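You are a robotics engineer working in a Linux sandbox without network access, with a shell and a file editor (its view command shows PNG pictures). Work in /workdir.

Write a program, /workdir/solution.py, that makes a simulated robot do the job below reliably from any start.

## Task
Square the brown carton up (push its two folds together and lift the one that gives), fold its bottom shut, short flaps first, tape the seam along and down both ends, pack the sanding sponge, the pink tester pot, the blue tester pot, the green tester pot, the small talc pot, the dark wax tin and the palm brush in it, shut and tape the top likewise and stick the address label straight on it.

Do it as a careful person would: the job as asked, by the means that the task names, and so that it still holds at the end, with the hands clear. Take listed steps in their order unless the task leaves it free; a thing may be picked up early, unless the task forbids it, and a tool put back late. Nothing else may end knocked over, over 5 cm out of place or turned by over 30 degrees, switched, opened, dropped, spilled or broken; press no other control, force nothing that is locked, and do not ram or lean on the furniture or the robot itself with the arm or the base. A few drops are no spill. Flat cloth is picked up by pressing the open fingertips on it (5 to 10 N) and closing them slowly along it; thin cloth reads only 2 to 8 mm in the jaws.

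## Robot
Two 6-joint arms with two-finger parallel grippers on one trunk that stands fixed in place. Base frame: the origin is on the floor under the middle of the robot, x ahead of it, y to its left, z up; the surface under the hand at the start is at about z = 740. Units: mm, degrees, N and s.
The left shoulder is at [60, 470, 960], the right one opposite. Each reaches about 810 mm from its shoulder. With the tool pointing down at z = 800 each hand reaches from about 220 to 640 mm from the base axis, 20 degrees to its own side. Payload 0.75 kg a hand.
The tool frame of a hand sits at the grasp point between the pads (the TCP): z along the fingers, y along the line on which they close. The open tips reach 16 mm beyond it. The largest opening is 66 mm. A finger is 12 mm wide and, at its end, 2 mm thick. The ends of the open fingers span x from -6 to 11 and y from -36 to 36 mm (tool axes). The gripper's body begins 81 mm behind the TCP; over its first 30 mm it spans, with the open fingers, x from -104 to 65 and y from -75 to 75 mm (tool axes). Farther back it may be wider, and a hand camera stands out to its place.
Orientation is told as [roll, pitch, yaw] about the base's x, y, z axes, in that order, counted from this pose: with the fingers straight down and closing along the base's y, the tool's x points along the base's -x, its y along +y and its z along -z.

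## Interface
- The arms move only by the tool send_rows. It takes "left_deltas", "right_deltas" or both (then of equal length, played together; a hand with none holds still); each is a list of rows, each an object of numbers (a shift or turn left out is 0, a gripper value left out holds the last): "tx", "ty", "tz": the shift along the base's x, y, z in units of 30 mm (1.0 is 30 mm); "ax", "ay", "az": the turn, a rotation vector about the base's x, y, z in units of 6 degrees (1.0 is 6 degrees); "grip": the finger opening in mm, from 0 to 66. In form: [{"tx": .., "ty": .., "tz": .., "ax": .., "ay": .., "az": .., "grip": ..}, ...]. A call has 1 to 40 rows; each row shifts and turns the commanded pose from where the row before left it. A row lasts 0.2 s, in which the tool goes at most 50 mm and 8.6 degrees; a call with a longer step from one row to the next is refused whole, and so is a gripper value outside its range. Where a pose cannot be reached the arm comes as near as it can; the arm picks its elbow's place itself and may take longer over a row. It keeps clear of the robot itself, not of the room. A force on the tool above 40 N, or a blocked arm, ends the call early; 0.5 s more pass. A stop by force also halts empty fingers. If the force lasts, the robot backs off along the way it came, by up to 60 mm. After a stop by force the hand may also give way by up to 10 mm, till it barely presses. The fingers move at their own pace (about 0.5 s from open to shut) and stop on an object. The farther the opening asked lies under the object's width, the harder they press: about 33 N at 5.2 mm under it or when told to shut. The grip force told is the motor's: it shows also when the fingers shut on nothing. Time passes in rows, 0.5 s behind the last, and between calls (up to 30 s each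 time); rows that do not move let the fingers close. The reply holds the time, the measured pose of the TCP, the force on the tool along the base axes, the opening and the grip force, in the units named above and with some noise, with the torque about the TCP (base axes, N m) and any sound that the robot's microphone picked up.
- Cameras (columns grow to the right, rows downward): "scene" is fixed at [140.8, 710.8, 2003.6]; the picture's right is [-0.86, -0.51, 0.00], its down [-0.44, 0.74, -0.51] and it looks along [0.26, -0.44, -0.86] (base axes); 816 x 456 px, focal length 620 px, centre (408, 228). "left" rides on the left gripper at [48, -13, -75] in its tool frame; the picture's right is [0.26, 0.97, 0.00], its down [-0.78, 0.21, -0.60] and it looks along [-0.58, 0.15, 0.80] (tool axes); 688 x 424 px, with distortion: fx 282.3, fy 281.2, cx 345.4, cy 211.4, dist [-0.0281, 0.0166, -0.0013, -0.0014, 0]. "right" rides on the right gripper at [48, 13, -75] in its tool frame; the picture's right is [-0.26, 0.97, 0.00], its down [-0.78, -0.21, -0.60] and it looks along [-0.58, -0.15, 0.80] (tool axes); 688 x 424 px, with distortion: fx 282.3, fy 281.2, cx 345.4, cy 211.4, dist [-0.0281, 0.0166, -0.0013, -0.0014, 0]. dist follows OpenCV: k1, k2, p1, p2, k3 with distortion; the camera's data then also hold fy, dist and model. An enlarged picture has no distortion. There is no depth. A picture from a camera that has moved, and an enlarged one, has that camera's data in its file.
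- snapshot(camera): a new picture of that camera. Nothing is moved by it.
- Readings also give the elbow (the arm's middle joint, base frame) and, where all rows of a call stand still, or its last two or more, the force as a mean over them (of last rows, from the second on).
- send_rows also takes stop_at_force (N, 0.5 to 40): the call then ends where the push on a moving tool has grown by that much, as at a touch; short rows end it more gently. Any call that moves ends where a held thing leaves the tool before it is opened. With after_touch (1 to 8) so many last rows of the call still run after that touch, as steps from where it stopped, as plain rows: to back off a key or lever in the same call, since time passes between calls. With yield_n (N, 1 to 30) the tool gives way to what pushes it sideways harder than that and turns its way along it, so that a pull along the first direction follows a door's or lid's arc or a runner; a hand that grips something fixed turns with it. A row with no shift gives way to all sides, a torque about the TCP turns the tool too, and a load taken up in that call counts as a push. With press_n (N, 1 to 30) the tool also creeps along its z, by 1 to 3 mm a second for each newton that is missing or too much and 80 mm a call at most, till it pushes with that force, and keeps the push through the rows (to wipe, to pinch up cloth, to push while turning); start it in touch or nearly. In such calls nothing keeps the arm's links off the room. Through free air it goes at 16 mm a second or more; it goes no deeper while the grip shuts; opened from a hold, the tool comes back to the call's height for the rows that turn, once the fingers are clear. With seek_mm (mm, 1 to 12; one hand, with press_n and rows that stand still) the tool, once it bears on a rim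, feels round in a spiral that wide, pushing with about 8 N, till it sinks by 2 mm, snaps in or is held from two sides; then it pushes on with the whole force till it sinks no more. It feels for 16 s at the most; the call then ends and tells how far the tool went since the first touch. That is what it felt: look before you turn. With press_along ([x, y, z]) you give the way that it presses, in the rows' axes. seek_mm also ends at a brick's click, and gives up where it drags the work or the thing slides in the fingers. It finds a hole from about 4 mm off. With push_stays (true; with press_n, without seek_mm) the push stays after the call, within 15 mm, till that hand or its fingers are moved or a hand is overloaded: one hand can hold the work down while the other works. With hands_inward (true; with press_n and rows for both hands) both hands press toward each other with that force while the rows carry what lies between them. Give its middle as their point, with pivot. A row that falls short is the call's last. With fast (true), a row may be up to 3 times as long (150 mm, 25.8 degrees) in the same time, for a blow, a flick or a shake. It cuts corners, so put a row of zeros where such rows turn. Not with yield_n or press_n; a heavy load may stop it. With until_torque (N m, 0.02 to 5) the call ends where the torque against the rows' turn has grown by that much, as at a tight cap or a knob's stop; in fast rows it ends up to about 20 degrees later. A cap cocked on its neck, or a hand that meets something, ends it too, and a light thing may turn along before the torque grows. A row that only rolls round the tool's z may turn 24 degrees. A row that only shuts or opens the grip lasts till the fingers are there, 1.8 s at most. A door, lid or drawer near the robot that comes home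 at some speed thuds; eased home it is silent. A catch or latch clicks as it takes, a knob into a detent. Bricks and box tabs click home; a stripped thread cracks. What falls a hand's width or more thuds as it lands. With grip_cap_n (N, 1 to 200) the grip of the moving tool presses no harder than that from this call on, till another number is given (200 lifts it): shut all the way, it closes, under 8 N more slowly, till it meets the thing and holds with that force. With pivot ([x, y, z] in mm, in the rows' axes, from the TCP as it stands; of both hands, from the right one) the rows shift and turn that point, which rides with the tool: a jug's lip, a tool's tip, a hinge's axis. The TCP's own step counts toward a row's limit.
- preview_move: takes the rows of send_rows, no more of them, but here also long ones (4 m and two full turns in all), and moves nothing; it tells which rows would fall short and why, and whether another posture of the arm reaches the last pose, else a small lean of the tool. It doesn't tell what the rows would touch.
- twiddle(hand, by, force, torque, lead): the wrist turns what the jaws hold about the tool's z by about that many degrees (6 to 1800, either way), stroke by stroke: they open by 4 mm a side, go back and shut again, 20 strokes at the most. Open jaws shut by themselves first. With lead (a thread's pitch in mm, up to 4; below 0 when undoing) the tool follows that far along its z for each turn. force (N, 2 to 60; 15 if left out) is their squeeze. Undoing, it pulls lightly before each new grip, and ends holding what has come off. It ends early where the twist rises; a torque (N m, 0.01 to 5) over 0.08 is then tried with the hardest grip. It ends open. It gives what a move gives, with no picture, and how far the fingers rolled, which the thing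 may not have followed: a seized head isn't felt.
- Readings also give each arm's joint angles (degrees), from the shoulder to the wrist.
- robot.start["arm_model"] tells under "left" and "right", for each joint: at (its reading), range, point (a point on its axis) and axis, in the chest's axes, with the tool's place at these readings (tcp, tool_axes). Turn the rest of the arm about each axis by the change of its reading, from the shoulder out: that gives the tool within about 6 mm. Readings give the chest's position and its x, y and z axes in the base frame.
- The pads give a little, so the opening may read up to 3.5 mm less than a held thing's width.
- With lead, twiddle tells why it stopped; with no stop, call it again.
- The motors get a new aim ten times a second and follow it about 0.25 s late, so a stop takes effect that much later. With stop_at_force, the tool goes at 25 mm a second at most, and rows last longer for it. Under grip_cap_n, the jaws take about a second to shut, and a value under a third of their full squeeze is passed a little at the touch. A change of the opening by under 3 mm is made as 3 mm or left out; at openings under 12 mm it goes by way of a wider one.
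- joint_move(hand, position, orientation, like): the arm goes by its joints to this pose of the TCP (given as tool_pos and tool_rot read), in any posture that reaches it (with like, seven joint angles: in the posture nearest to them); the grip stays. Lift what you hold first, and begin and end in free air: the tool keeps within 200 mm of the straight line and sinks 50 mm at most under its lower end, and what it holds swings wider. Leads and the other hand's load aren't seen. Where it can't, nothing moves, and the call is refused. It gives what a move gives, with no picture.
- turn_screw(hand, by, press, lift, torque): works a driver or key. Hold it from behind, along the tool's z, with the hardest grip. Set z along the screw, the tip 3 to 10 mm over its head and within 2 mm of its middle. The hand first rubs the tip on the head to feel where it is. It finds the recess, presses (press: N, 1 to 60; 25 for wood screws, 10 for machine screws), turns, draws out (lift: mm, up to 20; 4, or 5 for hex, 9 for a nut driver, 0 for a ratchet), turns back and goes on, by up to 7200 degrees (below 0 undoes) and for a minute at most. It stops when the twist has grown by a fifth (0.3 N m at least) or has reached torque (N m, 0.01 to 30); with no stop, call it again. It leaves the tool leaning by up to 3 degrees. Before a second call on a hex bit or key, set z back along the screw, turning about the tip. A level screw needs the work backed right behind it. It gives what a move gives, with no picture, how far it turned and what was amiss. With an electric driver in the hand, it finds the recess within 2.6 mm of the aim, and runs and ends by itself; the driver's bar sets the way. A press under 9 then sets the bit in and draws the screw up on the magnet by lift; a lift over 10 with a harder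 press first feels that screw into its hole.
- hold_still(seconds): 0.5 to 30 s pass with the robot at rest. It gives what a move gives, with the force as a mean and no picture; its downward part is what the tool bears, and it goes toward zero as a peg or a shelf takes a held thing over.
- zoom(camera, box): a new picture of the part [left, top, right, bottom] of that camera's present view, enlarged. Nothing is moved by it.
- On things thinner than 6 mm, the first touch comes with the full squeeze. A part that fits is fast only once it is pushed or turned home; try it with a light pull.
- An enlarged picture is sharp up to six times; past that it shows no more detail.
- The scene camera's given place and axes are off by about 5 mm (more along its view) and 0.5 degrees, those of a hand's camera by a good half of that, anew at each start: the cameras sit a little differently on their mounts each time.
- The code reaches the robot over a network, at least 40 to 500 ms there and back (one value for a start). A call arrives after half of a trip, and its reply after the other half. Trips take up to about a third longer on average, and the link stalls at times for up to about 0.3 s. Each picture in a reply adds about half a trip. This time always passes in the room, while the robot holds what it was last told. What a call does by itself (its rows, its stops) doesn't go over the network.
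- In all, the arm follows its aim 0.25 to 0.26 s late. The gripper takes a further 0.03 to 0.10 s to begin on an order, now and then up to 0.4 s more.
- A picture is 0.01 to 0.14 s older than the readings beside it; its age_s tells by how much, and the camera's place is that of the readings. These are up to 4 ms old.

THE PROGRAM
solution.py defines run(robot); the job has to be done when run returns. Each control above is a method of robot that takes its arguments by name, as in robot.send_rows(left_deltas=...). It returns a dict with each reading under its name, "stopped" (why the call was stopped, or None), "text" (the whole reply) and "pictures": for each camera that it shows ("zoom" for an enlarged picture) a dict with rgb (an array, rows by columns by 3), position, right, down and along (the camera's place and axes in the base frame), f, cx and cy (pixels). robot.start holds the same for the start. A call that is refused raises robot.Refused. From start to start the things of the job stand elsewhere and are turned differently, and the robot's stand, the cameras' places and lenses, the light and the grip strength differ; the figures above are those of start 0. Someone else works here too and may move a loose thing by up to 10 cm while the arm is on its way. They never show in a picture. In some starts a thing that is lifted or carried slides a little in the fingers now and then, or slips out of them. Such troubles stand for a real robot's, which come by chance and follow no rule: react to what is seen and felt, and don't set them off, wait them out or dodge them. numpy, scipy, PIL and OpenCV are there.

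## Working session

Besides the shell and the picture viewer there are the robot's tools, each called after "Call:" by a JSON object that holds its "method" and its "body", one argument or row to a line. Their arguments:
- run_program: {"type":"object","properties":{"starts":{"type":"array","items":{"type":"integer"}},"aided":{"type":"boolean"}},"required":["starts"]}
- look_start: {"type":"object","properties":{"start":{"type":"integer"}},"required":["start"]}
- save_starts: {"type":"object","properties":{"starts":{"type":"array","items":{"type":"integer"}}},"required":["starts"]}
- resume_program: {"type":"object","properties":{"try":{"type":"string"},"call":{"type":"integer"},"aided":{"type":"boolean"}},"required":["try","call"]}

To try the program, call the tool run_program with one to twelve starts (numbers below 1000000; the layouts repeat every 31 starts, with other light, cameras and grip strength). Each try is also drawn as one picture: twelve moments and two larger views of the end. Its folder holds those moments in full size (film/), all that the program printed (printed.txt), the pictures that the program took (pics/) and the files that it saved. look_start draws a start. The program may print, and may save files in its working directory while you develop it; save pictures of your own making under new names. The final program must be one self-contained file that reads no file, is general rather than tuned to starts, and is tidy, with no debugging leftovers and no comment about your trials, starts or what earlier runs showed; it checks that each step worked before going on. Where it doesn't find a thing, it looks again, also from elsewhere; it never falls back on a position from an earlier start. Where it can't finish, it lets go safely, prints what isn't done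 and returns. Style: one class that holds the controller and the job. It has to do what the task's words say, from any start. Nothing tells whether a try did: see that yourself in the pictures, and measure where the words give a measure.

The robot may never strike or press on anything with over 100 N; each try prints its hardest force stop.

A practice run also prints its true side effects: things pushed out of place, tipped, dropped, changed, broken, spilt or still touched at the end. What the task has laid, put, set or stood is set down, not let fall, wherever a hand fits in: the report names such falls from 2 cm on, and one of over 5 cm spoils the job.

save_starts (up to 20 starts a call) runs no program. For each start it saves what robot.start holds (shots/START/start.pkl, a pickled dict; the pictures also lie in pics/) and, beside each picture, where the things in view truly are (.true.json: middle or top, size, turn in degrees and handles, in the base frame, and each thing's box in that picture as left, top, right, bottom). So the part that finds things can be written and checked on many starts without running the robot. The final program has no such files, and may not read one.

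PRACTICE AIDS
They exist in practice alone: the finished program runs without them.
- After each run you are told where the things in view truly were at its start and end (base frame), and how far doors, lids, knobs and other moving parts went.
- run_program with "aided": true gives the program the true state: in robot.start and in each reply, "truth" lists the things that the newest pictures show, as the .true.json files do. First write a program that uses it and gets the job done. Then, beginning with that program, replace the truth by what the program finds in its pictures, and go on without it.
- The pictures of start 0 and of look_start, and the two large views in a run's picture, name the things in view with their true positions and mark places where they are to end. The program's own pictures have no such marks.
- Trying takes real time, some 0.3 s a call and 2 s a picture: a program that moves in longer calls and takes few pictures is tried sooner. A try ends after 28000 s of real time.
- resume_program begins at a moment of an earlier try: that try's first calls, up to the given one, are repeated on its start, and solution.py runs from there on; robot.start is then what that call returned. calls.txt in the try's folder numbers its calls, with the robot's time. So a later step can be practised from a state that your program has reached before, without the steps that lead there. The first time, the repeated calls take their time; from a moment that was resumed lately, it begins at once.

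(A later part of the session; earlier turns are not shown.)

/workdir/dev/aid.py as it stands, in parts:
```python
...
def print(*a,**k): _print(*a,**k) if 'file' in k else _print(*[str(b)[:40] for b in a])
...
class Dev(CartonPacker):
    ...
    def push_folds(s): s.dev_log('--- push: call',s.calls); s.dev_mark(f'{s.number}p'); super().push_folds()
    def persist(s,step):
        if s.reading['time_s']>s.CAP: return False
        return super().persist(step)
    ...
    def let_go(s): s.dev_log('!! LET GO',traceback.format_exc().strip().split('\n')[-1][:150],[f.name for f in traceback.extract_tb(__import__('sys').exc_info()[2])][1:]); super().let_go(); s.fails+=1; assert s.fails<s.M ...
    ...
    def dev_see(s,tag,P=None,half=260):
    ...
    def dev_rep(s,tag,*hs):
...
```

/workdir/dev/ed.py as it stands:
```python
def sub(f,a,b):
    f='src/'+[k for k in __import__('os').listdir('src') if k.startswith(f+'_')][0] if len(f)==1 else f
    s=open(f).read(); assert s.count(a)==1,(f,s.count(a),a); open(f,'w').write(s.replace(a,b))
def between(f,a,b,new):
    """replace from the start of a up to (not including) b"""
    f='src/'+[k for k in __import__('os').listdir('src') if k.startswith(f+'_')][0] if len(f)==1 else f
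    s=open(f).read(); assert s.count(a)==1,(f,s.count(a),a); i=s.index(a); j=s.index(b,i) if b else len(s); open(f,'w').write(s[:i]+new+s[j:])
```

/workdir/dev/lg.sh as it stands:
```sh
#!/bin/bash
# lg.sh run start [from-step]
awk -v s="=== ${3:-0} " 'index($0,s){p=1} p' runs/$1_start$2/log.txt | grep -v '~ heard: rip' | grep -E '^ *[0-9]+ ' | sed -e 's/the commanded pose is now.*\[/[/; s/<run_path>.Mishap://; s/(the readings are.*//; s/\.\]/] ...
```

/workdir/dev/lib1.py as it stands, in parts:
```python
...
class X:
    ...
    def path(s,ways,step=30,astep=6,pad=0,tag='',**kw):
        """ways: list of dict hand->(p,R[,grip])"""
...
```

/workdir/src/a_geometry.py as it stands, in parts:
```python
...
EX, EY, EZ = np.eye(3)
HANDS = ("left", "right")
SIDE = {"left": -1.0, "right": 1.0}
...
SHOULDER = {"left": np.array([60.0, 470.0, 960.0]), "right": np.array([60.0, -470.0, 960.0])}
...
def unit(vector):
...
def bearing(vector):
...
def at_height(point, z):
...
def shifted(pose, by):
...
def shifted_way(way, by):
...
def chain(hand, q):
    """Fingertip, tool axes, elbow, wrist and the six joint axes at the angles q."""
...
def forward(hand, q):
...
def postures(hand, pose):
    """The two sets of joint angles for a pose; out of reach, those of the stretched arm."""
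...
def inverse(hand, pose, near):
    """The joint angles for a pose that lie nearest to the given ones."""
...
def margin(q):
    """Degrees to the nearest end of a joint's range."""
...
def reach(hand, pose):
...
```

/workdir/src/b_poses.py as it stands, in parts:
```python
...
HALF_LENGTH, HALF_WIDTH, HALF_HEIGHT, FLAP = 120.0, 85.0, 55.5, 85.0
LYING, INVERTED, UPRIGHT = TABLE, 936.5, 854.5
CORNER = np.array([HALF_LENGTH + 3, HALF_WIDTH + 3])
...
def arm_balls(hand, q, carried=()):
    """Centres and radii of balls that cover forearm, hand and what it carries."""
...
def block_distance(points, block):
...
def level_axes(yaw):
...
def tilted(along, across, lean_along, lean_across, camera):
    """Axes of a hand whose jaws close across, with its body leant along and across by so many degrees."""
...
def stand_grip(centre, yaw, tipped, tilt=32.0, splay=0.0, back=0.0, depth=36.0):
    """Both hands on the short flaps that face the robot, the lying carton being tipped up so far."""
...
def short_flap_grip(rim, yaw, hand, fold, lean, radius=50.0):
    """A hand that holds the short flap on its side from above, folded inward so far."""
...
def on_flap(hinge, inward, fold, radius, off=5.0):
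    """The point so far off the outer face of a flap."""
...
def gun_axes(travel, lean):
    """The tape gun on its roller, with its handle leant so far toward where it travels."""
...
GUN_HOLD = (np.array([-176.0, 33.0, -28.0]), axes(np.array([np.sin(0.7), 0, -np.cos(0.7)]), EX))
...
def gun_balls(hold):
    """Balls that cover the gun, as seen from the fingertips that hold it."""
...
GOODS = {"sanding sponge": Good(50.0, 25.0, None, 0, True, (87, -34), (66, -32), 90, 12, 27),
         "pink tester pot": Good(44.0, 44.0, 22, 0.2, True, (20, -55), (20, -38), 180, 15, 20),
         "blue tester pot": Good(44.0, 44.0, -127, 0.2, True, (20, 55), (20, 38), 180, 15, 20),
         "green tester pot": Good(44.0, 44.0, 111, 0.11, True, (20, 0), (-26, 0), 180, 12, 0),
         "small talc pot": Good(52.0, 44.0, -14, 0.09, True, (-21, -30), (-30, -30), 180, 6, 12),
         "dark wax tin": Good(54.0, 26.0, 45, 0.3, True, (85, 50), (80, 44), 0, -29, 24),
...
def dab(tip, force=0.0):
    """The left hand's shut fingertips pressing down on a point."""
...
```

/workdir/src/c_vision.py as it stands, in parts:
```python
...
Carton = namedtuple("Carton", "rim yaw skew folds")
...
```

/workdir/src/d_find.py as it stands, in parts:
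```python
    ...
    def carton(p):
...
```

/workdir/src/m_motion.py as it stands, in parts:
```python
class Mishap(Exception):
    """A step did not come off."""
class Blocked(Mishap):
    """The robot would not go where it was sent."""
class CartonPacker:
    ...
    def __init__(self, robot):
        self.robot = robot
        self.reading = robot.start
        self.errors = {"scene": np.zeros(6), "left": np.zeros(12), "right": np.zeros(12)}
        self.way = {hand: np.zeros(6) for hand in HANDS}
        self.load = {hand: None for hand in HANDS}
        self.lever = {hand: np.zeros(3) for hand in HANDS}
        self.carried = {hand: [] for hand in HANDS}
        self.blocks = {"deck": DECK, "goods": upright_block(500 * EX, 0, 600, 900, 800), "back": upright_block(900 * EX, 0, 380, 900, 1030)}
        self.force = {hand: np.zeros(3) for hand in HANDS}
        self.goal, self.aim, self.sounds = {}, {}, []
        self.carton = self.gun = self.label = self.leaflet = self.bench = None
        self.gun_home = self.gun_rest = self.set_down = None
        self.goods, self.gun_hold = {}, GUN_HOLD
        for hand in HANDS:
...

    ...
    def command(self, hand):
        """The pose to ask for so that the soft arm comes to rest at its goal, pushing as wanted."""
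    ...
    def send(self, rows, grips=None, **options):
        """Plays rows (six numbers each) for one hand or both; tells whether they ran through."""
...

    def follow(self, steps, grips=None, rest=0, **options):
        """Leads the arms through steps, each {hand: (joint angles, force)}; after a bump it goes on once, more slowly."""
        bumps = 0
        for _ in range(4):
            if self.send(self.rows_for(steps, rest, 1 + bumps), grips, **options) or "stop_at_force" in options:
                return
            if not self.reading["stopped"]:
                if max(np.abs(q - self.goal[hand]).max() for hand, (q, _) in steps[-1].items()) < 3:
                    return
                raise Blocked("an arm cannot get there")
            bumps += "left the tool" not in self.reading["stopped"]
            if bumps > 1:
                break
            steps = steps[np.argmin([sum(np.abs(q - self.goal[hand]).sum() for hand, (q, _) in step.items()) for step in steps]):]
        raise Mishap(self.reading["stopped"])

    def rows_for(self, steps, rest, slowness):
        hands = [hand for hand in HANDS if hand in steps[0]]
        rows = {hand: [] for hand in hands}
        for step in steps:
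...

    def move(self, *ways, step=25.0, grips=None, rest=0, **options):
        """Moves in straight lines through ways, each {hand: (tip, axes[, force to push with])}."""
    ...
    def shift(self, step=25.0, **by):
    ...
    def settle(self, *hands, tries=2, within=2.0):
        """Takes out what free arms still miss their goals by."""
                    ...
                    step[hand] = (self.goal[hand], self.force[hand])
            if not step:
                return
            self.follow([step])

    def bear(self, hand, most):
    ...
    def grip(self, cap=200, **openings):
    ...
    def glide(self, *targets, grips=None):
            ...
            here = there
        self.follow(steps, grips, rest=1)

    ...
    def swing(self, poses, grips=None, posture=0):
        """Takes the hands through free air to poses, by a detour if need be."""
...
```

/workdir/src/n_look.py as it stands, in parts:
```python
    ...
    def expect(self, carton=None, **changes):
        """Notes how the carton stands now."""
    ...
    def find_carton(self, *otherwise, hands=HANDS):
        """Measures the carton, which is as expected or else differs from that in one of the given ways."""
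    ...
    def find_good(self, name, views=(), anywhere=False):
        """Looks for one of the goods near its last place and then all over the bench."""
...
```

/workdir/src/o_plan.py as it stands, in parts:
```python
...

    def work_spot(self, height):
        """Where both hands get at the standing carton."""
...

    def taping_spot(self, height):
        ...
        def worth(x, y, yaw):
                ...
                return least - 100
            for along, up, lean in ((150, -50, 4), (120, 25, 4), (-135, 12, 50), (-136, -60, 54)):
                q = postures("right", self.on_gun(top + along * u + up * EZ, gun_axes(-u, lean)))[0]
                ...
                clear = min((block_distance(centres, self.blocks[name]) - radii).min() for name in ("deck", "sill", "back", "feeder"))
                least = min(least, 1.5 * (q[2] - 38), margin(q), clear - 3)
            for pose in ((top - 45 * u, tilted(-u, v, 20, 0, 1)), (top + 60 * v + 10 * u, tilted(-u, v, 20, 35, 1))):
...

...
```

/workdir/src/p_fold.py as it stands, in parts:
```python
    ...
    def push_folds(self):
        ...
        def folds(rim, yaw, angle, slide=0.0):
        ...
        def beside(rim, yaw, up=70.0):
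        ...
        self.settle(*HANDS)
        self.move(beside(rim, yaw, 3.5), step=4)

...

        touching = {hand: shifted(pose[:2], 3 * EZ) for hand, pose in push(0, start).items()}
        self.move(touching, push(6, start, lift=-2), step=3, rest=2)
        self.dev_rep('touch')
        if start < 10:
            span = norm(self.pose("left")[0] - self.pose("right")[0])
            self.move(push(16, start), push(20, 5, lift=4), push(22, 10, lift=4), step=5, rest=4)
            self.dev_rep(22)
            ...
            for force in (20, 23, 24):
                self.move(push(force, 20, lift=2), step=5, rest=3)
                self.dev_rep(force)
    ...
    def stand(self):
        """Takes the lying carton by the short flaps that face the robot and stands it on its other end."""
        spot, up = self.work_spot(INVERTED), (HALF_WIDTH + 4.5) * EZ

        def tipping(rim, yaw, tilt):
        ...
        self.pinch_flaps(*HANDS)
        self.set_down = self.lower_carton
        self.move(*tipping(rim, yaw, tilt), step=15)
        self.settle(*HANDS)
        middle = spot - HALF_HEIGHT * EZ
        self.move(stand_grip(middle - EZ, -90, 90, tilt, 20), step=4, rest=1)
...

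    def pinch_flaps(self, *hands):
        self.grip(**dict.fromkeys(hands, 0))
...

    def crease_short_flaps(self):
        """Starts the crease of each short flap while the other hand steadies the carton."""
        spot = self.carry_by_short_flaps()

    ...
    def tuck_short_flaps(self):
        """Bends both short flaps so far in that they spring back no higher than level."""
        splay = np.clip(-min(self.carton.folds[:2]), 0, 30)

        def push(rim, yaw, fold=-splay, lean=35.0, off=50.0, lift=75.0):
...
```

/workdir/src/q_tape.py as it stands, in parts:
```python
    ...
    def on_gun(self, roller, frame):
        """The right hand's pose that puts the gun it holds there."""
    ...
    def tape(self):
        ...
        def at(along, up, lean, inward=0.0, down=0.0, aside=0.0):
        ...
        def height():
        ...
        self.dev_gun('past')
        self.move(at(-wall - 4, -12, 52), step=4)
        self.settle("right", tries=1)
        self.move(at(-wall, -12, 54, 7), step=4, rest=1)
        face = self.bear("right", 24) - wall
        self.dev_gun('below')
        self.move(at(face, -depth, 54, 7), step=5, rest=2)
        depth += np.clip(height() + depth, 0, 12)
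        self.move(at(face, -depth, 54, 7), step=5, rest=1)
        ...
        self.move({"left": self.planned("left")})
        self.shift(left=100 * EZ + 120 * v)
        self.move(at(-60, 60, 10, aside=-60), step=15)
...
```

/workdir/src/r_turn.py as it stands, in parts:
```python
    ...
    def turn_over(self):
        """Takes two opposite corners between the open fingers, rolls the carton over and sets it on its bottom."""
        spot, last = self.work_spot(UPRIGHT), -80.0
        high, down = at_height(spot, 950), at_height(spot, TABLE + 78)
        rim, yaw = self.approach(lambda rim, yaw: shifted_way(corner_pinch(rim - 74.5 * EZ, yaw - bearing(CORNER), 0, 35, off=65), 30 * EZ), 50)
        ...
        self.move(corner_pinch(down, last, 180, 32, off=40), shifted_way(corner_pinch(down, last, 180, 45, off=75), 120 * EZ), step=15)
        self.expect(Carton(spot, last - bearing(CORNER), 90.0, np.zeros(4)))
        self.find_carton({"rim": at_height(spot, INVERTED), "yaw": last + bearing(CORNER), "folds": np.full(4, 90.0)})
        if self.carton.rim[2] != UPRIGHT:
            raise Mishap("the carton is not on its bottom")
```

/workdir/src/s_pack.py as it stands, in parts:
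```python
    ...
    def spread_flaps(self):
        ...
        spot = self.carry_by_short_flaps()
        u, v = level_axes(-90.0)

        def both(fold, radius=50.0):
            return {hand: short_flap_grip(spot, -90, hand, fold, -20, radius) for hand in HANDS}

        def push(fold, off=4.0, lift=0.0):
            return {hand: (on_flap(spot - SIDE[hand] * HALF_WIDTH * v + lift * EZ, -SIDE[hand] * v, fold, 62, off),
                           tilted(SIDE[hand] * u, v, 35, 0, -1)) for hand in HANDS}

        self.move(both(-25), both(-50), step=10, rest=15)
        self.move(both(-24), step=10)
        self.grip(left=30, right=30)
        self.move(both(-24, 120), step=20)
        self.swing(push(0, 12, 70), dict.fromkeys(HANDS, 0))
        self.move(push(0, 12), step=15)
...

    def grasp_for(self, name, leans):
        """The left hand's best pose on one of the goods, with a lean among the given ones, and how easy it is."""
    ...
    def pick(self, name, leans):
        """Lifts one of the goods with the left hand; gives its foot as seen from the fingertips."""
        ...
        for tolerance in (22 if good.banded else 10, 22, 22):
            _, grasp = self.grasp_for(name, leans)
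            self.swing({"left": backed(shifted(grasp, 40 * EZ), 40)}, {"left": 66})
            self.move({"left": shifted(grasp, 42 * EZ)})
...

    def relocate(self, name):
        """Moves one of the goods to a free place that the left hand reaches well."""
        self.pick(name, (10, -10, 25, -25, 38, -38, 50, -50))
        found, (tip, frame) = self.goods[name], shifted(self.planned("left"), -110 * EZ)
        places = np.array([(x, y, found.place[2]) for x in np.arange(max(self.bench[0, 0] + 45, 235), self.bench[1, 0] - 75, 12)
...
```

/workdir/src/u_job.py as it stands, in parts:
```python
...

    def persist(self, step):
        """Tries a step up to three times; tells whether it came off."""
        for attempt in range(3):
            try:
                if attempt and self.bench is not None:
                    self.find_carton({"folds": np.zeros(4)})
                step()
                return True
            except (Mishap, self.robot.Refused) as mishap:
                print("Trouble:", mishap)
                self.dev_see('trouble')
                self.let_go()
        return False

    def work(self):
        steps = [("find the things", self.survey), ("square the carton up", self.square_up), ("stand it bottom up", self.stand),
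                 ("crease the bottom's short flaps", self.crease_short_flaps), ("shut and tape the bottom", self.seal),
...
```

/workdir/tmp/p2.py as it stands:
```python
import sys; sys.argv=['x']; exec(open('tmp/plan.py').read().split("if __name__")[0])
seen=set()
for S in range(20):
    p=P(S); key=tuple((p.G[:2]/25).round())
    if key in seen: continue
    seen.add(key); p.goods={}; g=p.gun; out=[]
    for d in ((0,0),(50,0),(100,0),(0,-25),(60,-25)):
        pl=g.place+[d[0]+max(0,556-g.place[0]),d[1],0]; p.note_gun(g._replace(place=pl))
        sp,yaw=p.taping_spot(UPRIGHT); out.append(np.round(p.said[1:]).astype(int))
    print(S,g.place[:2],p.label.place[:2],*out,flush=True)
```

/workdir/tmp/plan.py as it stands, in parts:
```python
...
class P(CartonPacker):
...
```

```bash
cd /workdir && cat > tmp/p3.py <<'EOF'
import sys; sys.argv=['x']; exec(open('tmp/plan.py').read().split("if __name__")[0])
p=P(0); carried=[gun_balls(GUN_HOLD)]
for x,y,yaw in ((420,-90,-40),(420,-40,-40),(400,-90,-40),(420,-90,-30),(450,-90,-30),(380,-90,-40),(380,-90,-50),(490,-20,-35),(490,-90,-25)):
    top=np.array([x,y,UPRIGHT]); u,v=level_axes(yaw); out=[]
    for along, up, lean in ((150, -50, 4), (120, 25, 4), (-135, 12, 50), (-136,-15,60),(-136, -60, 54),(-136, -60, 60)):
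        q = postures("right", p.on_gun(top + along * u + up * EZ, gun_axes(-u, lean)))[0]
        c,r=arm_balls('right',q,carried); cl={n:(block_distance(c,p.blocks[n])-r).min() for n in ('deck','sill','back','feeder')}; n=min(cl,key=cl.get)
        out.append(f"q3 {q[2]:.0f} m{margin(q):.0f} {n[0]}{cl[n]:.0f}")
    L=[postures("left", pose)[0][2].round() for pose in ((top - 45 * u, tilted(-u, v, 20, 0, 1)), (top + 60 * v + 10 * u, tilted(-u, v, 20, 35, 1)))]
    print(x,y,yaw,' | '.join(out),L)
print(q.round(), forward('right',q)[0].round(), chain('right',q)[3].round())
EOF
python3 tmp/p3.py
```

```text
420 -90 -40 q3 93 m52 f145 | q3 86 m58 f204 | q3 73 m37 d86 | q3 68 m27 d30 | q3 74 m28 d8 | q3 70 m22 d-15 [np.float64(55.0), np.float64(48.0)]
420 -40 -40 q3 86 m48 s159 | q3 79 m53 s219 | q3 51 m25 d86 | q3 44 m14 d30 | q3 53 m17 d8 | q3 46 m11 d-15 [np.float64(73.0), np.float64(64.0)]
400 -90 -40 q3 97 m55 f145 | q3 91 m61 f204 | q3 73 m37 d70 | q3 68 m26 d30 | q3 74 m28 d3 | q3 69 m22 d-15 [np.float64(60.0), np.float64(56.0)]
420 -90 -30 q3 82 m45 s141 | q3 77 m52 s206 | q3 93 m49 d72 | q3 91 m39 d30 | q3 95 m39 d3 | q3 92 m34 d-15 [np.float64(50.0), np.float64(62.0)]
450 -90 -30 q3 73 m40 s115 | q3 68 m46 s184 | q3 93 m49 d91 | q3 92 m39 d30 | q3 96 m39 d8 | q3 93 m34 d-15 [np.float64(41.0), np.float64(52.0)]
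380 -90 -40 q3 102 m58 f145 | q3 95 m64 f205 | q3 72 m36 d56 | q3 67 m26 d20 | q3 74 m27 d3 | q3 68 m22 d-15 [np.float64(64.0), np.float64(62.0)]
380 -90 -50 q3 110 m64 f125 | q3 102 m70 f192 | q3 45 m21 d72 | q3 31 m7 d30 | q3 46 m13 d8 | q3 34 m5 d-15 [np.float64(66.0), np.float64(47.0)]
490 -20 -35 q3 53 m29 s91 | q3 46 m26 s163 | q3 56 m27 d95 | q3 52 m18 d30 | q3 59 m20 d8 | q3 54 m15 d-15 [np.float64(63.0), np.float64(49.0)]
490 -90 -25 q3 49 m26 s78 | q3 45 m25 b153 | q3 101 m54 d94 | q3 102 m45 d30 | q3 104 m44 d8 | q3 103 m39 d-15 [np.float64(17.0), np.float64(41.0)]
[ 88.  31. 103. -97.  55.  64.] [255.  50. 911.] [ 76. -49. 981.]
```

```bash
cd /workdir && for f in runs/080_start*/log.txt runs/082_start{3,9,13,19}/log.txt; do echo $f; awk '/--- push/{p=1} />> over|LET GO/{if(p)print substr($0,1,60); p=0} p' $f | grep -v "approach\|--- push\|>> 10" | sed 's/\. / /g; s/\.\]/]/g; s/  */ /g; s/gap 0.0//g; s/\[ /[/g; s/stopped stopped//' | cut -c1-125; done 2>&1 | head -130
```

```text
runs/080_start0/log.txt
 120 touch l [415 172 740] err [4 5 0] F [-5 10 6]  r [433 -251 740] err [2 -3 0] F [-6 -11 7] 
 124 22 l [414 171 740] err [4 4 0] F [-6 24 4]  r [435 -247 774] err [4 -1 4] F [-1 -22 -2] 
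 127 20 l [415 171 741] err [4 4 1] F [-6 23 2]  r [434 -238 804] err [3 0 6] F [0 -19 0] 
 134 >> 50 p32 [448 -50 810] yaw -87 N+ tilt 0 th 51 
 146 >> over p33 [453 -61 913] yaw -88 U- tilt 45 th 135
runs/080_start1/log.txt
 113 !!  in row 8 (left hand): the force on the tool passed its limit at 40 N (the readings are from after the stop); the com
 119 touch l [389 128 741] err [6 7 1] F [-5 14 9]  r [390 -294 741] err [-2 0 1] F [-3 -7 4] 
 123 22 l [390 127 741] err [7 5 1] F [-0 24 3]  r [392 -291 774] err [1 0 4] F [-0 -22 -5] 
 126 20 l [390 126 742] err [6 4 2] F [0 19 -1]  r [391 -282 804] err [-0 1 6] F [-2 -18 -1] 
 133 >> 50 p32 [412 -99 811] yaw -88 N+ tilt 0 th 52 
 145 >> over p33 [417 -108 915] yaw -89 U- tilt 44 th 
runs/080_start11/log.txt
 180 !!  in row 6 (right hand): the force on the tool passed its limit at 40 N (the readings are from after the stop); the co
 188 touch l [383 164 740] err [-3 -5 0] F [-2 5 3]  r [399 -260 743] err [3 -14 3] F [-12 -20 20] gap 1.4
 192 22 l [387 169 740] err [0 -0 0] F [-3 23 4]  r [398 -249 775] err [2 -5 5] F [-1 -23 -4] 
 195 20 l [387 169 740] err [0 -0 0] F [-1 20 0]  r [397 -240 804] err [1 -4 5] F [0 -20 -1] 
 203 >> 50 p34 [426 -54 809] yaw -89 N+ tilt 0 th 50 
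 215 >> over p35 [429 -63 915] yaw -89 U- tilt 43 th 135
runs/080_start13/log.txt
 151 touch l [427 285 739] err [6 9 -1] F [-6 13 7]  r [410 -136 741] err [-2 4 1] F [-5 -10 5] 
 155 22 l [429 282 739] err [8 6 -1] F [0 24 4]  r [413 -134 773] err [0 3 4] F [-1 -22 -4] 
 158 20 l [427 280 739] err [6 5 -1] F [-4 22 -0]  r [414 -126 804] err [1 4 6] F [0 -18 -1] 
 165 >> 50 p37 [442 56 810] yaw -91 N+ tilt 0 th 51 
 177 >> over p38 [443 46 914] yaw -90 U- tilt 45 th 135
runs/080_start15/log.txt
 143 touch l [427 280 744] err [10 10 4] F [-5 14 11]  r [398 -143 740] err [-1 3 0] F [-2 -9 7] 
 143 !!  in row 12 (left hand): the arm was blocked (hand on something outside); the commanded pose is now the measured one
 149 22 l [397 232 744] err [-20 -38 4] F [-4 3 3]  r [369 -106 771] err [-30 37 1] F [5 5 -4] 
 152 20 l [395 232 744] err [-21 -38 4] F [-1 1 1]  r [371 -102 793] err [-28 33 -5] F [1 2 -6] 
 160 >> 50 p32 [443 11 748] yaw -81 N+ tilt 1 th 2 
 160 ~ heard: thud
 172 >> over p33 [434 -7 747] yaw -79 N+ tilt 0 th 2 
 235 touch l [411 272 744] err [9 10 4] F [-4 12 10]  r [406 -152 740] err [-0 2 0] F [-2 -8 5] 
 239 22 l [412 270 744] err [10 8 4] F [-6 28 4]  r [409 -149 775] err [2 2 6] F [1 -21 -3] 
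 242 20 l [414 269 744] err [11 6 4] F [4 21 1]  r [409 -141 804] err [2 3 6] F [-1 -19 -1] 
 250 >> 50 p51 [434 41 810] yaw -90 N+ tilt 0 th 51 
 262 >> over p52 [436 31 914] yaw -88 U- tilt 45 th 135
runs/080_start19/log.txt
 236 !!  in row 5 (left hand): the force on the tool passed its limit at 46 N (the readings are from after the stop); the com
 243 touch l [336 250 741] err [-5 -4 1] F [-6 4 3]  r [370 -171 742] err [3 -10 2] F [-9 -19 16] 
 247 22 l [340 254 741] err [-1 -0 1] F [-3 20 0]  r [372 -160 776] err [4 -2 6] F [2 -23 -5] 
 250 20 l [340 254 741] err [-0 -0 1] F [-3 19 0]  r [370 -151 805] err [4 0 7] F [2 -19 -1] 
 258 >> 50 p39 [383 38 810] yaw -85 N+ tilt 0 th 50 
 270 >> over p40 [384 29 914] yaw -83 U- tilt 44 th 135
runs/080_start3/log.txt
 168 touch l [378 238 740] err [2 8 -0] F [-11 16 19]  r [412 -195 740] err [5 -11 -0] F [-7 -14 12] 
 172 22 l [377 226 740] err [1 -4 0] F [-4 20 2]  r [414 -190 771] err [8 -7 1] F [2 -21 -6] 
 175 20 l [377 226 740] err [1 -4 0] F [-4 19 4]  r [413 -186 797] err [7 -11 -1] F [1 -21 -4] 
 182 >> 50 p28 [426 11 809] yaw -85 N+ tilt 18 th 2 
 194 >> over p29 [419 2 914] yaw -82 U- tilt 44 th 134
runs/080_start4/log.txt
 196 !!  in row 8 (left hand): the force on the tool passed its limit at 40 N (the readings are from after the stop); the com
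 203 touch l [364 182 740] err [5 8 0] F [-3 12 9]  r [368 -239 740] err [-4 3 0] F [-4 -8 9] 
 207 22 l [363 178 741] err [4 4 1] F [-3 25 3]  r [372 -238 774] err [0 1 5] F [-0 -22 -2] 
 210 20 l [363 177 741] err [4 3 1] F [-3 20 2]  r [371 -228 804] err [-0 3 6] F [-2 -19 -2] 
 218 >> 50 p38 [390 -45 811] yaw -87 N+ tilt 1 th 48 
 230 >> over p39 [393 -55 915] yaw -86 U- tilt 44 th 135
runs/080_start6/log.txt
 165 !!  in row 5 (left hand): the force on the tool passed its limit at 40 N (the readings are from after the stop); the com
 171 touch l [363 157 742] err [6 7 2] F [-0 10 8]  r [358 -270 741] err [2 -3 1] F [-1 -7 4] 
 174 22 l [363 155 742] err [6 6 2] F [-5 29 6]  r [357 -265 776] err [2 -1 7] F [0 -22 -3] 
 178 20 l [363 155 742] err [6 5 2] F [-1 21 1]  r [356 -256 806] err [0 0 7] F [0 -18 -1] 
 185 >> 50 p33 [376 -75 812] yaw -89 N+ tilt 0 th 53 
 197 >> over p34 [379 -84 913] yaw -89 N+ tilt 45 th 135
runs/080_start9/log.txt
 142 !!  in row 8 (left hand): the force on the tool passed its limit at 40 N (the readings are from after the stop); the com
 149 touch l [379 272 741] err [1 4 1] F [-3 11 12] gap 0.1 r [406 -152 743] err [3 -5 3] F [-4 -10 10] 
 153 22 l [379 268 741] err [1 1 1] F [-3 22 5]  r [406 -147 776] err [4 -2 7] F [1 -21 -4] 
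 155 20 l [380 268 742] err [2 0 2] F [-5 19 3]  r [404 -138 806] err [3 -1 8] F [1 -18 -1] 
 163 >> 50 p28 [414 50 809] yaw -86 N+ tilt 0 th 50 
 174 >> over p29 [416 40 914] yaw -84 U- tilt 44 th 135
runs/082_start3/log.txt
 168 touch l [380 227 743] err [4 -3 3] F [-6 10 16]  r [409 -189 740] err [2 -4 -0] F [-7 -10 12] 
 172 22 l [382 223 745] err [6 -7 5] F [-5 19 10]  r [409 -186 772] err [3 -4 2] F [2 -18 -6] 
 175 20 l [383 219 746] err [6 -10 6] F [-2 15 9]  r [407 -182 796] err [1 -7 -2] F [1 -20 -4] 
 182 >> 50 p28 [431 12 808] yaw -87 N+ tilt 18 th 2 
 194 >> over p29 [424 18 747] yaw -88 N+ tilt 0 th 2 
 234 touch l [394 229 744] err [6 -1 4] F [-7 11 13]  r [404 -184 746] err [5 1 6] F [-5 -12 11] 
 238 22 l [393 212 749] err [6 -18 9] F [1 12 10]  r [399 -172 778] err [0 11 8] F [1 -15 -6] 
 241 20 l [393 211 750] err [6 -19 10] F [-2 12 10]  r [398 -168 802] err [-1 8 3] F [1 -14 -6] 
 249 >> 50 p41 [425 3 747] yaw -90 N+ tilt 0 th 2 
 261 >> over p42 [425 3 747] yaw -90 N+ tilt 0 th 2 
 318 touch l [399 242 740] err [2 1 0] F [-9 11 8]  r [398 -177 742] err [2 -1 2] F [-6 -11 12] 
 322 22 l [400 240 740] err [3 0 0] F [-4 24 3]  r [400 -175 773] err [4 -2 3] F [1 -22 -6] 
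 325 20 l [400 241 740] err [3 0 -0] F [-2 21 1]  r [401 -172 800] err [4 -6 2] F [-2 -22 -4] 
 325 !!  in row 5 (right hand): the force on the tool passed its limit at 40 N (the readings are from after the stop); the co
 330 23 l [381 198 747] err [-15 -42 7] F [0 1 -6]  r [375 -119 811] err [-22 47 13] F [-1 -3 -2] 
 337 >> 50 p60 [433 -9 747] yaw -83 N+ tilt 0 th 2 
 350 >> over p61 [433 -9 747] yaw -83 N+ tilt 0 th 2 
runs/082_start9/log.txt
 161 touch l [383 270 741] err [5 3 1] F [-9 13 17]  r [407 -150 744] err [4 -2 4] F [-6 -14 13] 
 165 22 l [384 269 741] err [6 2 1] F [-6 25 9]  r [408 -148 772] err [5 -3 3] F [2 -21 -6] 
 167 20 l [385 268 741] err [7 1 1] F [-5 22 7]  r [409 -145 799] err [7 -7 0] F [2 -21 -5] 
 169 23 l [384 269 742] err [7 2 2] F [-2 24 7]  r [409 -145 800] err [8 -7 1] F [1 -25 -3] 
 169 !!  in row 3 (right hand): the arm was blocked (hand on something outside); the commanded pose is now the measured one
 173 24 l [365 234 745] err [-13 -33 5] F [3 -0 -7]  r [369 -88 811] err [-33 50 13] F [2 1 -6] 
 180 >> 50 p32 [431 17 747] yaw -82 N+ tilt 0 th 2 
 192 >> over p33 [431 17 747] yaw -82 N+ tilt 0 th 2 
 243 touch l [404 274 741] err [3 2 1] F [-9 11 13]  r [412 -146 745] err [4 -2 5] F [-10 -17 13] 
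 246 22 l [405 273 742] err [5 0 2] F [-5 23 9]  r [413 -144 773] err [6 -3 4] F [1 -22 -6] 
 249 20 l [406 273 742] err [5 1 2] F [-8 23 5]  r [415 -141 799] err [8 -8 1] F [0 -22 -3] 
 249 !!  in row 4 (right hand): the force on the tool passed its limit at 40 N (the readings are from after the stop); the co
 253 23 l [385 230 745] err [-16 -42 5] F [-0 -1 -6]  r [376 -87 811] err [-31 46 12] F [0 1 -5] 
 261 >> 50 p51 [445 18 747] yaw -81 N+ tilt 0 th 2 
 272 >> over p52 [445 18 747] yaw -81 N+ tilt 0 th 2 
 324 touch l [414 275 747] err [4 -2 7] F [-8 10 15]  r [415 -138 744] err [2 1 4] F [-5 -13 11] 
 328 22 l [415 272 748] err [5 -5 8] F [-5 19 16]  r [417 -134 775] err [4 3 6] F [-1 -20 -4] 
 330 20 l [416 266 751] err [6 -10 11] F [-6 18 14]  r [413 -126 799] err [0 3 1] F [1 -16 -6] 
 338 >> 50 p70 [451 66 808] yaw -92 N+ tilt 17 th 2 
 349 >> over p71 [445 73 749] yaw -92 N+ tilt 0 th 4 
runs/082_start13/log.txt
 150 touch l [422 277 744] err [2 0 4] F [-9 12 15]  r [415 -140 742] err [1 -1 2] F [-8 -15 10] 
 154 22 l [423 256 749] err [3 -21 9] F [0 12 12]  r [408 -125 772] err [-6 12 3] F [1 -14 -6] 
 156 20 l [423 255 750] err [3 -22 10] F [-3 13 14]  r [407 -121 796] err [-7 8 -2] F [0 -14 -7] 
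 164 >> 50 p37 [445 55 747] yaw -93 N+ tilt 0 th 2 
 175 >> over p38 [445 54 747] yaw -93 N+ tilt 0 th 2 
 207 touch l [431 267 744] err [4 -1 4] F [-9 12 14]  r [403 -148 743] err [1 -0 3] F [-12 -17 13] 
 211 22 l [432 263 745] err [4 -5 5] F [-2 20 11]  r [404 -145 770] err [1 -0 0] F [-1 -22 -7] 
 214 20 l [430 248 749] err [2 -19 9] F [-6 14 13]  r [397 -132 797] err [-6 6 -1] F [-0 -17 -6] 
 221 >> 50 p50 [449 59 806] yaw -96 N+ tilt 17 th 2 
 232 >> over p51 [446 59 747] yaw -96 N+ tilt 0 th 2 
 284 touch l [418 282 740] err [3 3 -0] F [-5 10 8]  r [414 -139 743] err [3 -1 3] F [-5 -12 12] 
 288 22 l [419 282 739] err [4 3 -1] F [-8 25 4]  r [414 -137 771] err [4 -2 2] F [0 -22 -7] 
 291 20 l [420 281 739] err [5 3 -1] F [-1 21 1]  r [416 -134 797] err [5 -7 -1] F [0 -22 -4] 
 292 23 l [420 280 739] err [4 1 -1] F [-2 23 0]  r [413 -127 804] err [3 0 6] F [0 -20 2] 
 300 >> 50 p69 [435 59 808] yaw -89 N+ tilt 0 th 49 
 311 >> over p70 [435 50 914] yaw -87 U- tilt 44 th 135
runs/082_start19/log.txt
```

```bash
cd /workdir && awk '$2>=305 && $2<=327' runs/082_start19/trace.txt | cut -c1-170; for s in 19 4 6 0 9; do dev/lg.sh 080 $s 2 | head -9 | grep -v "limit\|approach\|pinched" | cut -c1-130; done; python3 - <<'EOF'
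import sys; sys.path.insert(0,'/workdir/dev'); import os; os.chdir('/workdir')
exec(open('dev/V.py').read())
print(open('dev/V.py').read()[:1500])
EOF
```

```text
150 305 stand/settle:891 n1 | l [271 142 834] e[-1 1 -1] F[-2 2 3] g56 
151 307 pinch_flaps/grip:905 n3 | l [272 141 834] e[-0 -1 -1] F[-2 3 2] g2 | r [304 -100 834] e[3 1 -0] F[-2 -6 1] g3 
152 313 <module>/stand:1367 n26 | l [377 162 1000] e[2 3 -3] F[-14  9 -4] g3 | r [385 -118 1000] e[10 1 -3] F[-15 -9  1] g3 
153 314 stand/settle:891 n1 | l [377 161 1001] e[2 2 -2] F[-8 6 -3] g3 | r [377 -120 1000] e[2 -1 -3] F[19 8 4] g3 
154 315 stand/settle:891 n1 | l [376 160 1003] e[1 1 0] F[-11  8 -5] g3 | r [377 -120 1000] e[2 -1 -3] F[18 8 3] g3 
155 317 <module>/stand:1370 n8 | l [374 161 998] e[-1 3 20] F[7 3 25] g3 | r [370 -127 998] e[-5 -8 20] F[14 5 16] g3 
156 319 stand/grip:905 n3 | l [371 155 981] e[-4 -4 3] F[-3 2 4] g30 | r [363 -119 992] e[-12 -0 14] F[-0 -1 4] g30 
157 322 <module>/stand:1373 n12 | l [372 146 1046] e[-3 -6 3] F[11 -9 5] g40 | r [365 -112 1046] e[-10 -1  3] F[12 12 6] g40 
158 326 tour/swing:963 n17 | l [415 223 1061] e[-3 -3 2] F[3 -0 2] g66 | r [410 -224 1068] e[-9 -1 4] F[2 -1 4] g66 
 282 === 2 stand it bottom up: call 127 real 337 cpu 14
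 282 tilt 52 -24.05
 319 find v6 [374 19] -89 sk 88 [-6 -6 -2 2] sh 0.42 | [376 20 881] yaw -90 V- tilt 0 th 88 lb-7 rb-6
 243 === 2 stand it bottom up: call 109 real 288 cpu 13
 243 tilt 52 -10.01
 281 find v6 [366 17] -91 sk 91 [-6 -5 1 1] sh 0.38 | [365 18 881] yaw -91 V- tilt 0 th 91 lb-6 rb-7
 210 === 2 stand it bottom up: call 89 real 239 cpu 13
 210 tilt 52 -21.11
 249 find v6 [371 14] -94 sk 91 [-5 -4 -1 0] sh 0.32 | [370 15 881] yaw -94 V- tilt 0 th 91 lb-5 rb-6
 158 === 2 stand it bottom up: call 73 real 167 cpu 12
 158 tilt 40 10.15
 192 find v6 [387 18] -90 sk 90 [-8 -8 1 0] sh 0.45 | [384 19 881] yaw -90 V- tilt 0 th 90 lb-6 rb-6
 192 === 3 crease the bottom's short flaps: call 92 real 220 cpu 13
 228 find v8 [382 22] -87 sk 87 [10 15 0 -1] sh 0.49 | [378 23 881] yaw -87 V- tilt 0 th 86 lb12 rb12
 186 === 2 stand it bottom up: call 90 real 213 cpu 11
 186 tilt 48 5.74
 217 find v4 [374 20] -90 sk 88 [-3 -5 -1 1] sh 0.39 | [374 19 881] yaw -91 V- tilt 0 th 87 lb-8 rb-5
 217 === 3 crease the bottom's short flaps: call 110 real 268 cpu 13
 251 find v6 [364 24] -86 sk 87 [12 10 -1 1] sh 0.33 | [362 22 881] yaw -87 V- tilt 0 th 85 lb12 rb12
import glob,pickle,sys,json,time
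exec(''.join(open(f).read() for f in sorted(glob.glob('src/[a-l]_*.py'))))
np.set_printoptions(precision=2,suppress=True,linewidth=200)
def draw(s,reach=3,scale=1):
    im=s.view.rgb.clip(0,255).astype(np.uint8).copy(); p=outline(s.view,s.solids)
    if len(p):
        for q in outline_pixels(s,p): cv2.circle(im,tuple(int(round(a)) for a in q),1,(255,0,0),-1)
        p,seen=find_edges(s,reach)
        if len(p):
            q=outline_pixels(s,p); q=q+p[:,3:]*(seen-(q*p[:,3:]).sum(1))[:,None]
            for a in q: cv2.circle(im,tuple(int(round(b)) for b in a),1,(0,255,0),-1)
    return im
def mont(ims,c=4,w=460,fn='tmp/m.png'):
    h=int(w*ims[0].shape[0]/ims[0].shape[1]); ims=[cv2.resize(i,(w,h),interpolation=cv2.INTER_AREA) for i in ims]
    while len(ims)%c: ims.append(ims[0]*0)
    cv2.imwrite(fn,np.vstack([np.hstack(ims[i:i+c]) for i in range(0,len(ims),c)])[...,::-1])
def truth(s):
    T={}
    for f in glob.glob(f'shots/{s}/pics/*.true.json'):
        for t in json.load(open(f))['things']: T[t['name']]=t
    return T
def flat_truth(T):
    i=T['brown carton inside']; u,v=level_axes(i['yaw']); c=np.array(i['top'])+49.5*v+85*u; return np.array([c[0],c[1],i['yaw']])
import os; os.path.exists('tmp/m.png') and os.remove('tmp/m.png')
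def load(run,S):
    d=pickle.load(open(glob.glob(f'runs/{run}_start{S}/d.pkl')[0],'rb'))
    for k in('shots','more'): d[k]=[Shot(c,View(v[0].astype(np.float32),*v[1:]),a) for c,v,a in d[k]]
    d['views']=[cor
```

```bash
cd /workdir && cat > tmp/e.py <<'EOF'
import sys; sys.path.insert(0,'dev')
from ed import *
# motion
between('m','    def follow(self','    def rows_for','''    def follow(self, steps, grips=None, rest=0, patience=1, **options):
        """Leads the arms through steps, each {hand: (joint angles, force)}; after a bump it goes on more slowly, so many times."""
        bumps = 0
        for _ in range(5):
            if self.send(self.rows_for(steps, rest, 1 + bumps), grips, **options) or "stop_at_force" in options:
                return
            gaps = [max(np.abs(q - self.goal[hand]).max() for hand, (q, _) in step.items()) for step in steps]
            if not self.reading["stopped"]:
                if gaps[-1] < 6:
                    return
                steps = steps[min(np.argmin(gaps) + 2, len(steps) - 1):] if patience else []
                if not steps:
                    break
                continue
            bumps += "left the tool" not in self.reading["stopped"]
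            if bumps > patience:
                raise Mishap(self.reading["stopped"])
            steps = steps[np.argmin(gaps):]
        raise Blocked("an arm cannot get there")

''')
sub('m','''            if not step:
                return
            self.follow([step])
''','''            if not step or not self.send(self.rows_for([step], 0, 1)):
                return

    def touch_down(self, way):
        """Lets the hands sink from just over these poses till they rest on the bench, which is then taken for their height."""
        self.move(*[shifted_way(way, 5 * EZ)] * 7, step=10, press_n=2, press_along=[0, 0, -1])
        for hand, pose in way.items():
            self.goal[hand], self.force[hand] = inverse(hand, pose, self.goal[hand]), -4 * EZ
            self.aim[hand] = self.command(hand)
''')
sub('m','''            if self.send(self.rows_for(steps, rest, 1 + bumps), grips, **options) or "stop_at_force" in options:
                return
            gaps = [max(np.abs(q - self.goal[hand]).max() for hand, (q, _) in step.items()) for step in steps]
            if not self.reading["stopped"]:
                if gaps[-1] < 6:
                    return
                steps = steps[min(np.argmin(gaps) + 2, len(steps) - 1):] if patience else []
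                if not steps:
                    break
                continue
            bumps += "left the tool" not in self.reading["stopped"]
            if bumps > patience:
                raise Mishap(self.reading["stopped"])
            steps = steps[np.argmin(gaps):]
''','''            if self.send(self.rows_for(steps, rest, 1 + bumps), grips, **options) or "stop_at_force" in options:
                return
            stop, gaps = self.reading["stopped"], [max(np.abs(q - self.goal[hand]).max() for hand, (q, _) in step.items()) for step in steps]
            if not stop and gaps[-1] < 6:
                return
            if not stop and exact:
                break
            bumps += bool(stop) and "left the tool" not in stop
            if bumps > patience:
                raise Mishap(stop)
            steps = steps[min(np.argmin(gaps) + (0 if stop else 2), len(steps) - 1):]
''')
sub('m','''rest=0, patience=1, **options):
        """Leads the arms through steps, each {hand: (joint angles, force)}; after a bump it goes on more slowly, so many times."""''','''rest=0, patience=1, exact=False, **options):
        """Leads the arms through steps, each {hand: (joint angles, force)}.

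        After a bump it goes on more slowly, as often as it has patience. Unless it is to be exact, it leaves out steps that it can't reach.
        """''')
sub('m','self.follow(steps, grips, rest=1)','self.follow(steps, grips, rest=1, exact=True)')
sub('m','self.goal, self.aim, self.sounds = {}, {}, []','self.goal, self.aim, self.sounds, self.doubts = {}, {}, [], []')
# squaring
sub('p','self.move(beside(rim, yaw, 3.5), step=4)','self.touch_down(beside(rim, yaw, 0))')
sub('p','''        touching = {hand: shifted(pose[:2], 3 * EZ) for hand, pose in push(0, start).items()}
        self.move(touching, push(6, start, lift=-2), step=3, rest=2)
''','''        self.dev_rep('down')
        self.move(push(0, start, lift=-3), push(6, start, lift=-2), step=3, rest=2)
''')
sub('p','push(22, 10, lift=4), step=5, rest=4)','push(22, 10, lift=4), step=5, rest=4, patience=0)')
sub('p','self.move(push(force, 20, lift=2), step=5, rest=3)','self.move(push(force, 20, lift=2), step=5, rest=3, patience=0)')
# stand
sub('p','''        spot, up = self.work_spot(INVERTED), (HALF_WIDTH + 4.5) * EZ
''','''        if self.carton.rim[2] == INVERTED:
            return
        spot, up = self.work_spot(INVERTED), (HALF_WIDTH + 4.5) * EZ
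''')
between('p','''        self.set_down = self.lower_carton
        self.move(*tipping''','    def pinch_flaps','''        self.set_down, self.doubts = self.lower_carton, [{"rim": at_height(spot, height), "yaw": -90.0} for height in (LYING, INVERTED)]
        self.move(*tipping(rim, yaw, tilt), step=15)
        self.settle(*HANDS, tries=1, within=4)
        middle = spot - (HALF_HEIGHT - 10) * EZ
        self.move(stand_grip(middle, -90, 90, tilt, 20), step=4, rest=1)
        self.set_down = None
        self.grip(left=20, right=20)
        self.move(stand_grip(middle, -90, 90, 20, 15), step=15)
        self.grip(left=40, right=40)
        self.move(stand_grip(middle, -90, 90, 7, 8, depth=-15), step=15)
        self.expect(Carton(spot, -90.0, 90.0, np.array([-8.0, -8.0, 0, 0])))
        self.find_carton({"rim": at_height(spot, LYING)})
        if self.carton.rim[2] != INVERTED:
            raise Mishap("the carton has not stayed on its end")

''')
sub('p','''    def crease_short_flaps(self):
        """Starts the crease of each short flap while the other hand steadies the carton."""
''','''    def bend_long_flaps_out(self, angle):
        """Pushes both long flaps outward from inside, by so many degrees."""
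        (rim, yaw, _, folds), (u, v) = self.carton, level_axes(self.carton.yaw)
        first = -max(*folds[2:], 0)

        def push(fold, off=4.0, lift=0.0):
            return {hand: (on_flap(rim - SIDE[hand] * HALF_WIDTH * v + lift * EZ, -SIDE[hand] * v, fold, 62, off),
                           tilted(SIDE[hand] * u, v, 35, 0, -1)) for hand in HANDS}

        self.swing(push(first, 12, 70), dict.fromkeys(HANDS, 0))
        self.move(push(first, 12), step=15)
        self.settle(*HANDS)
        self.move(push(15), push(35), push(angle), step=8, rest=15)
        self.move(push(35), push(15), push(10, 4, 90), step=15)
        self.expect(folds=np.array([*folds[:2], 36 - angle, 36 - angle]))
        self.find_carton()

    def free_short_flaps(self):
        """Bends long flaps back that lean into the short flaps' way."""
        if max(self.carton.folds[2:]) > 10:
            self.bend_long_flaps_out(40)

    def crease_short_flaps(self):
        """Starts the crease of each short flap while the other hand steadies the carton."""
        self.free_short_flaps()
''')
sub('p','''        splay = np.clip(-min(self.carton.folds[:2]), 0, 30)
''','''        self.free_short_flaps()
        splay = np.clip(-min(self.carton.folds[:2]), 0, 30)
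''')
between('s','''        u, v = level_axes(-90.0)

        def both''','    def grasp_for','''
        def both(fold, radius=50.0):
            return {hand: short_flap_grip(spot, -90, hand, fold, -20, radius) for hand in HANDS}

        self.move(both(-25), both(-50), step=10, rest=15)
        self.move(both(-24), step=10)
        self.grip(left=30, right=30)
        self.move(both(-24, 120), step=20)
        self.expect(folds=np.array([-24.0, -24.0, *self.carton.folds[2:]]))
        self.bend_long_flaps_out(55)

''')
sub('s','''    def relocate(self, name):
        """Moves one of the goods to a free place that the left hand reaches well."""
        self.pick(name, (10, -10, 25, -25, 38, -38, 50, -50))
''','''    def draw_nearer(self, name):
        """Slides one of the goods toward the left shoulder under the fingertips."""
        top = self.goods[name].place
        pull = unit(at_height(SHOULDER["left"] - top, 0))
        self.swing(dab(top + 60 * EZ), {"left": 0})
        self.move(dab(top + 10 * EZ), step=15)
        self.settle("left", tries=1)
        self.move(dab(top - 2 * EZ, 5), dab(top - 2 * EZ + 70 * pull, 5), dab(top + 70 * pull + 90 * EZ), step=8)
        self.find_good(name)

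    def relocate(self, name):
        """Moves one of the goods to a free place that the left hand reaches well."""
        leans = (10, -10, 25, -25, 38, -38, 50, -50)
        if GOODS[name].hue is None and self.grasp_for(name, leans)[0] < -8:
            self.draw_nearer(name)
        self.pick(name, leans)
''')
sub('s','''            _, grasp = self.grasp_for(name, leans)
''','''            ease, grasp = self.grasp_for(name, leans)
            if ease < -15:
                raise Mishap(f"the {name} is out of reach")
''')
# taping
sub('o','least = min(least, 1.5 * (q[2] - 38), margin(q), clear - 3)','least = min(least, 1.5 * (q[2] - 38), margin(q), 6 * (clear - 2))')
sub('o','(-135, 12, 50), (-136, -60, 54))','(-138, -14, 60), (-136, -60, 54))')
sub('q','''        self.move(at(-wall - 4, -12, 52), step=4)
        self.settle("right", tries=1)
        self.move(at(-wall, -12, 54, 7), step=4, rest=1)''','''        self.move(at(-wall - 4, -10, 60), step=4)
        self.settle("right", tries=1)
        self.move(at(-wall, -10, 60, 6), step=4, rest=1)''')
sub('q','''        self.move(at(face, -depth, 54, 7), step=5, rest=2)
        depth +=''','''        self.move(at(face, -30, 59, 6), at(face, -depth, 54, 7), step=5, rest=2)
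        depth +=''')
sub('q','self.shift(left=100 * EZ + 120 * v)','self.shift(left=90 * EZ + 120 * EY)')
sub('r','''        spot, last = self.work_spot(UPRIGHT), -80.0
''','''        if self.carton.rim[2] == UPRIGHT:
            return
        spot, last = self.work_spot(UPRIGHT), -80.0
''')
sub('r','''        self.set_down = self.lower_carton
''','''        self.set_down = self.lower_carton
        self.doubts = [{"rim": at_height(spot, INVERTED), "yaw": last + bearing(CORNER), "folds": np.full(4, 90.0)},
                       {"rim": spot, "yaw": last - bearing(CORNER), "folds": np.zeros(4)}]
''')
sub('r','''        self.expect(Carton(spot, last - bearing(CORNER), 90.0, np.zeros(4)))
        self.find_carton({"rim": at_height(spot, INVERTED), "yaw": last + bearing(CORNER), "folds": np.full(4, 90.0)})
''','''        self.expect(skew=90.0, **self.doubts[1])
        self.find_carton(self.doubts[0])
''')
between('u','    def persist','    def work','''    def persist(self, step):
        """Tries a step a few times; tells whether it came off."""
        self.doubts = []
        for attempt in range(5):
            try:
                if attempt and self.bench is not None:
                    self.find_carton({"folds": np.zeros(4)}, *self.doubts)
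                step()
                return True
            except (Mishap, self.robot.Refused) as mishap:
                print("Trouble:", mishap)
                self.dev_see('trouble')
                self.let_go()
        return False

''')
EOF
python3 tmp/e.py && sed -n '/def follow/,/def rows_for/p' src/m_motion.py && python3 tmp/p2.py | cut -c1-60
```

```text
    def follow(self, steps, grips=None, rest=0, patience=1, exact=False, **options):
        """Leads the arms through steps, each {hand: (joint angles, force)}.

        After a bump it goes on more slowly, as often as it has patience. Unless it is to be exact, it leaves out steps that it can't reach.
        """
        bumps = 0
        for _ in range(5):
            if self.send(self.rows_for(steps, rest, 1 + bumps), grips, **options) or "stop_at_force" in options:
                return
            stop, gaps = self.reading["stopped"], [max(np.abs(q - self.goal[hand]).max() for hand, (q, _) in step.items()) for step in steps]
            if not stop and gaps[-1] < 6:
                return
            if not stop and exact:
                break
            bumps += bool(stop) and "left the tool" not in stop
            if bumps > patience:
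                raise Mishap(stop)
            steps = steps[min(np.argmin(gaps) + (0 if stop else 2), len(steps) - 1):]
        raise Blocked("an arm cannot get there")

    def rows_for(self, steps, rest, slowness):
0 [ 654. -367.] [ 571. -461.] [450 -50 -30  32] [450 -50 -30
1 [ 519. -418.] [ 436. -512.] [410 -80 -40  24] [410 -80 -40
2 [ 534. -418.] [ 451. -512.] [410 -80 -40  24] [410 -80 -40
3 [ 554. -317.] [ 471. -411.] [450 -40 -30  30] [450 -30 -30
4 [ 527. -369.] [ 444. -463.] [430 -70 -35  29] [430 -70 -35
5 [ 580. -272.] [ 497. -366.] [440  10 -30  19] [440  10 -30
7 [ 555. -216.] [ 472. -310.] [450  20 -30   3] [430  40 -25
8 [ 555. -266.] [ 472. -360.] [440   0 -30  22] [440  10 -30
10 [ 615. -327.] [ 532. -421.] [450 -30 -30  29] [450 -40 -3
11 [ 613. -372.] [ 530. -466.] [450 -50 -30  32] [450 -50 -3
12 [ 627. -268.] [ 544. -362.] [440  10 -30  19] [440 -10 -3
13 [ 655. -266.] [ 572. -360.] [440  10 -30  19] [440 -20 -3
16 [ 602. -371.] [ 519. -465.] [450 -50 -30  32] [450 -50 -3
18 [ 556. -374.] [ 473. -468.] [440 -60 -30  30] [440 -60 -3
19 [ 484. -319.] [ 401. -413.] [420 -30 -35  13] [410 -50 -4
```

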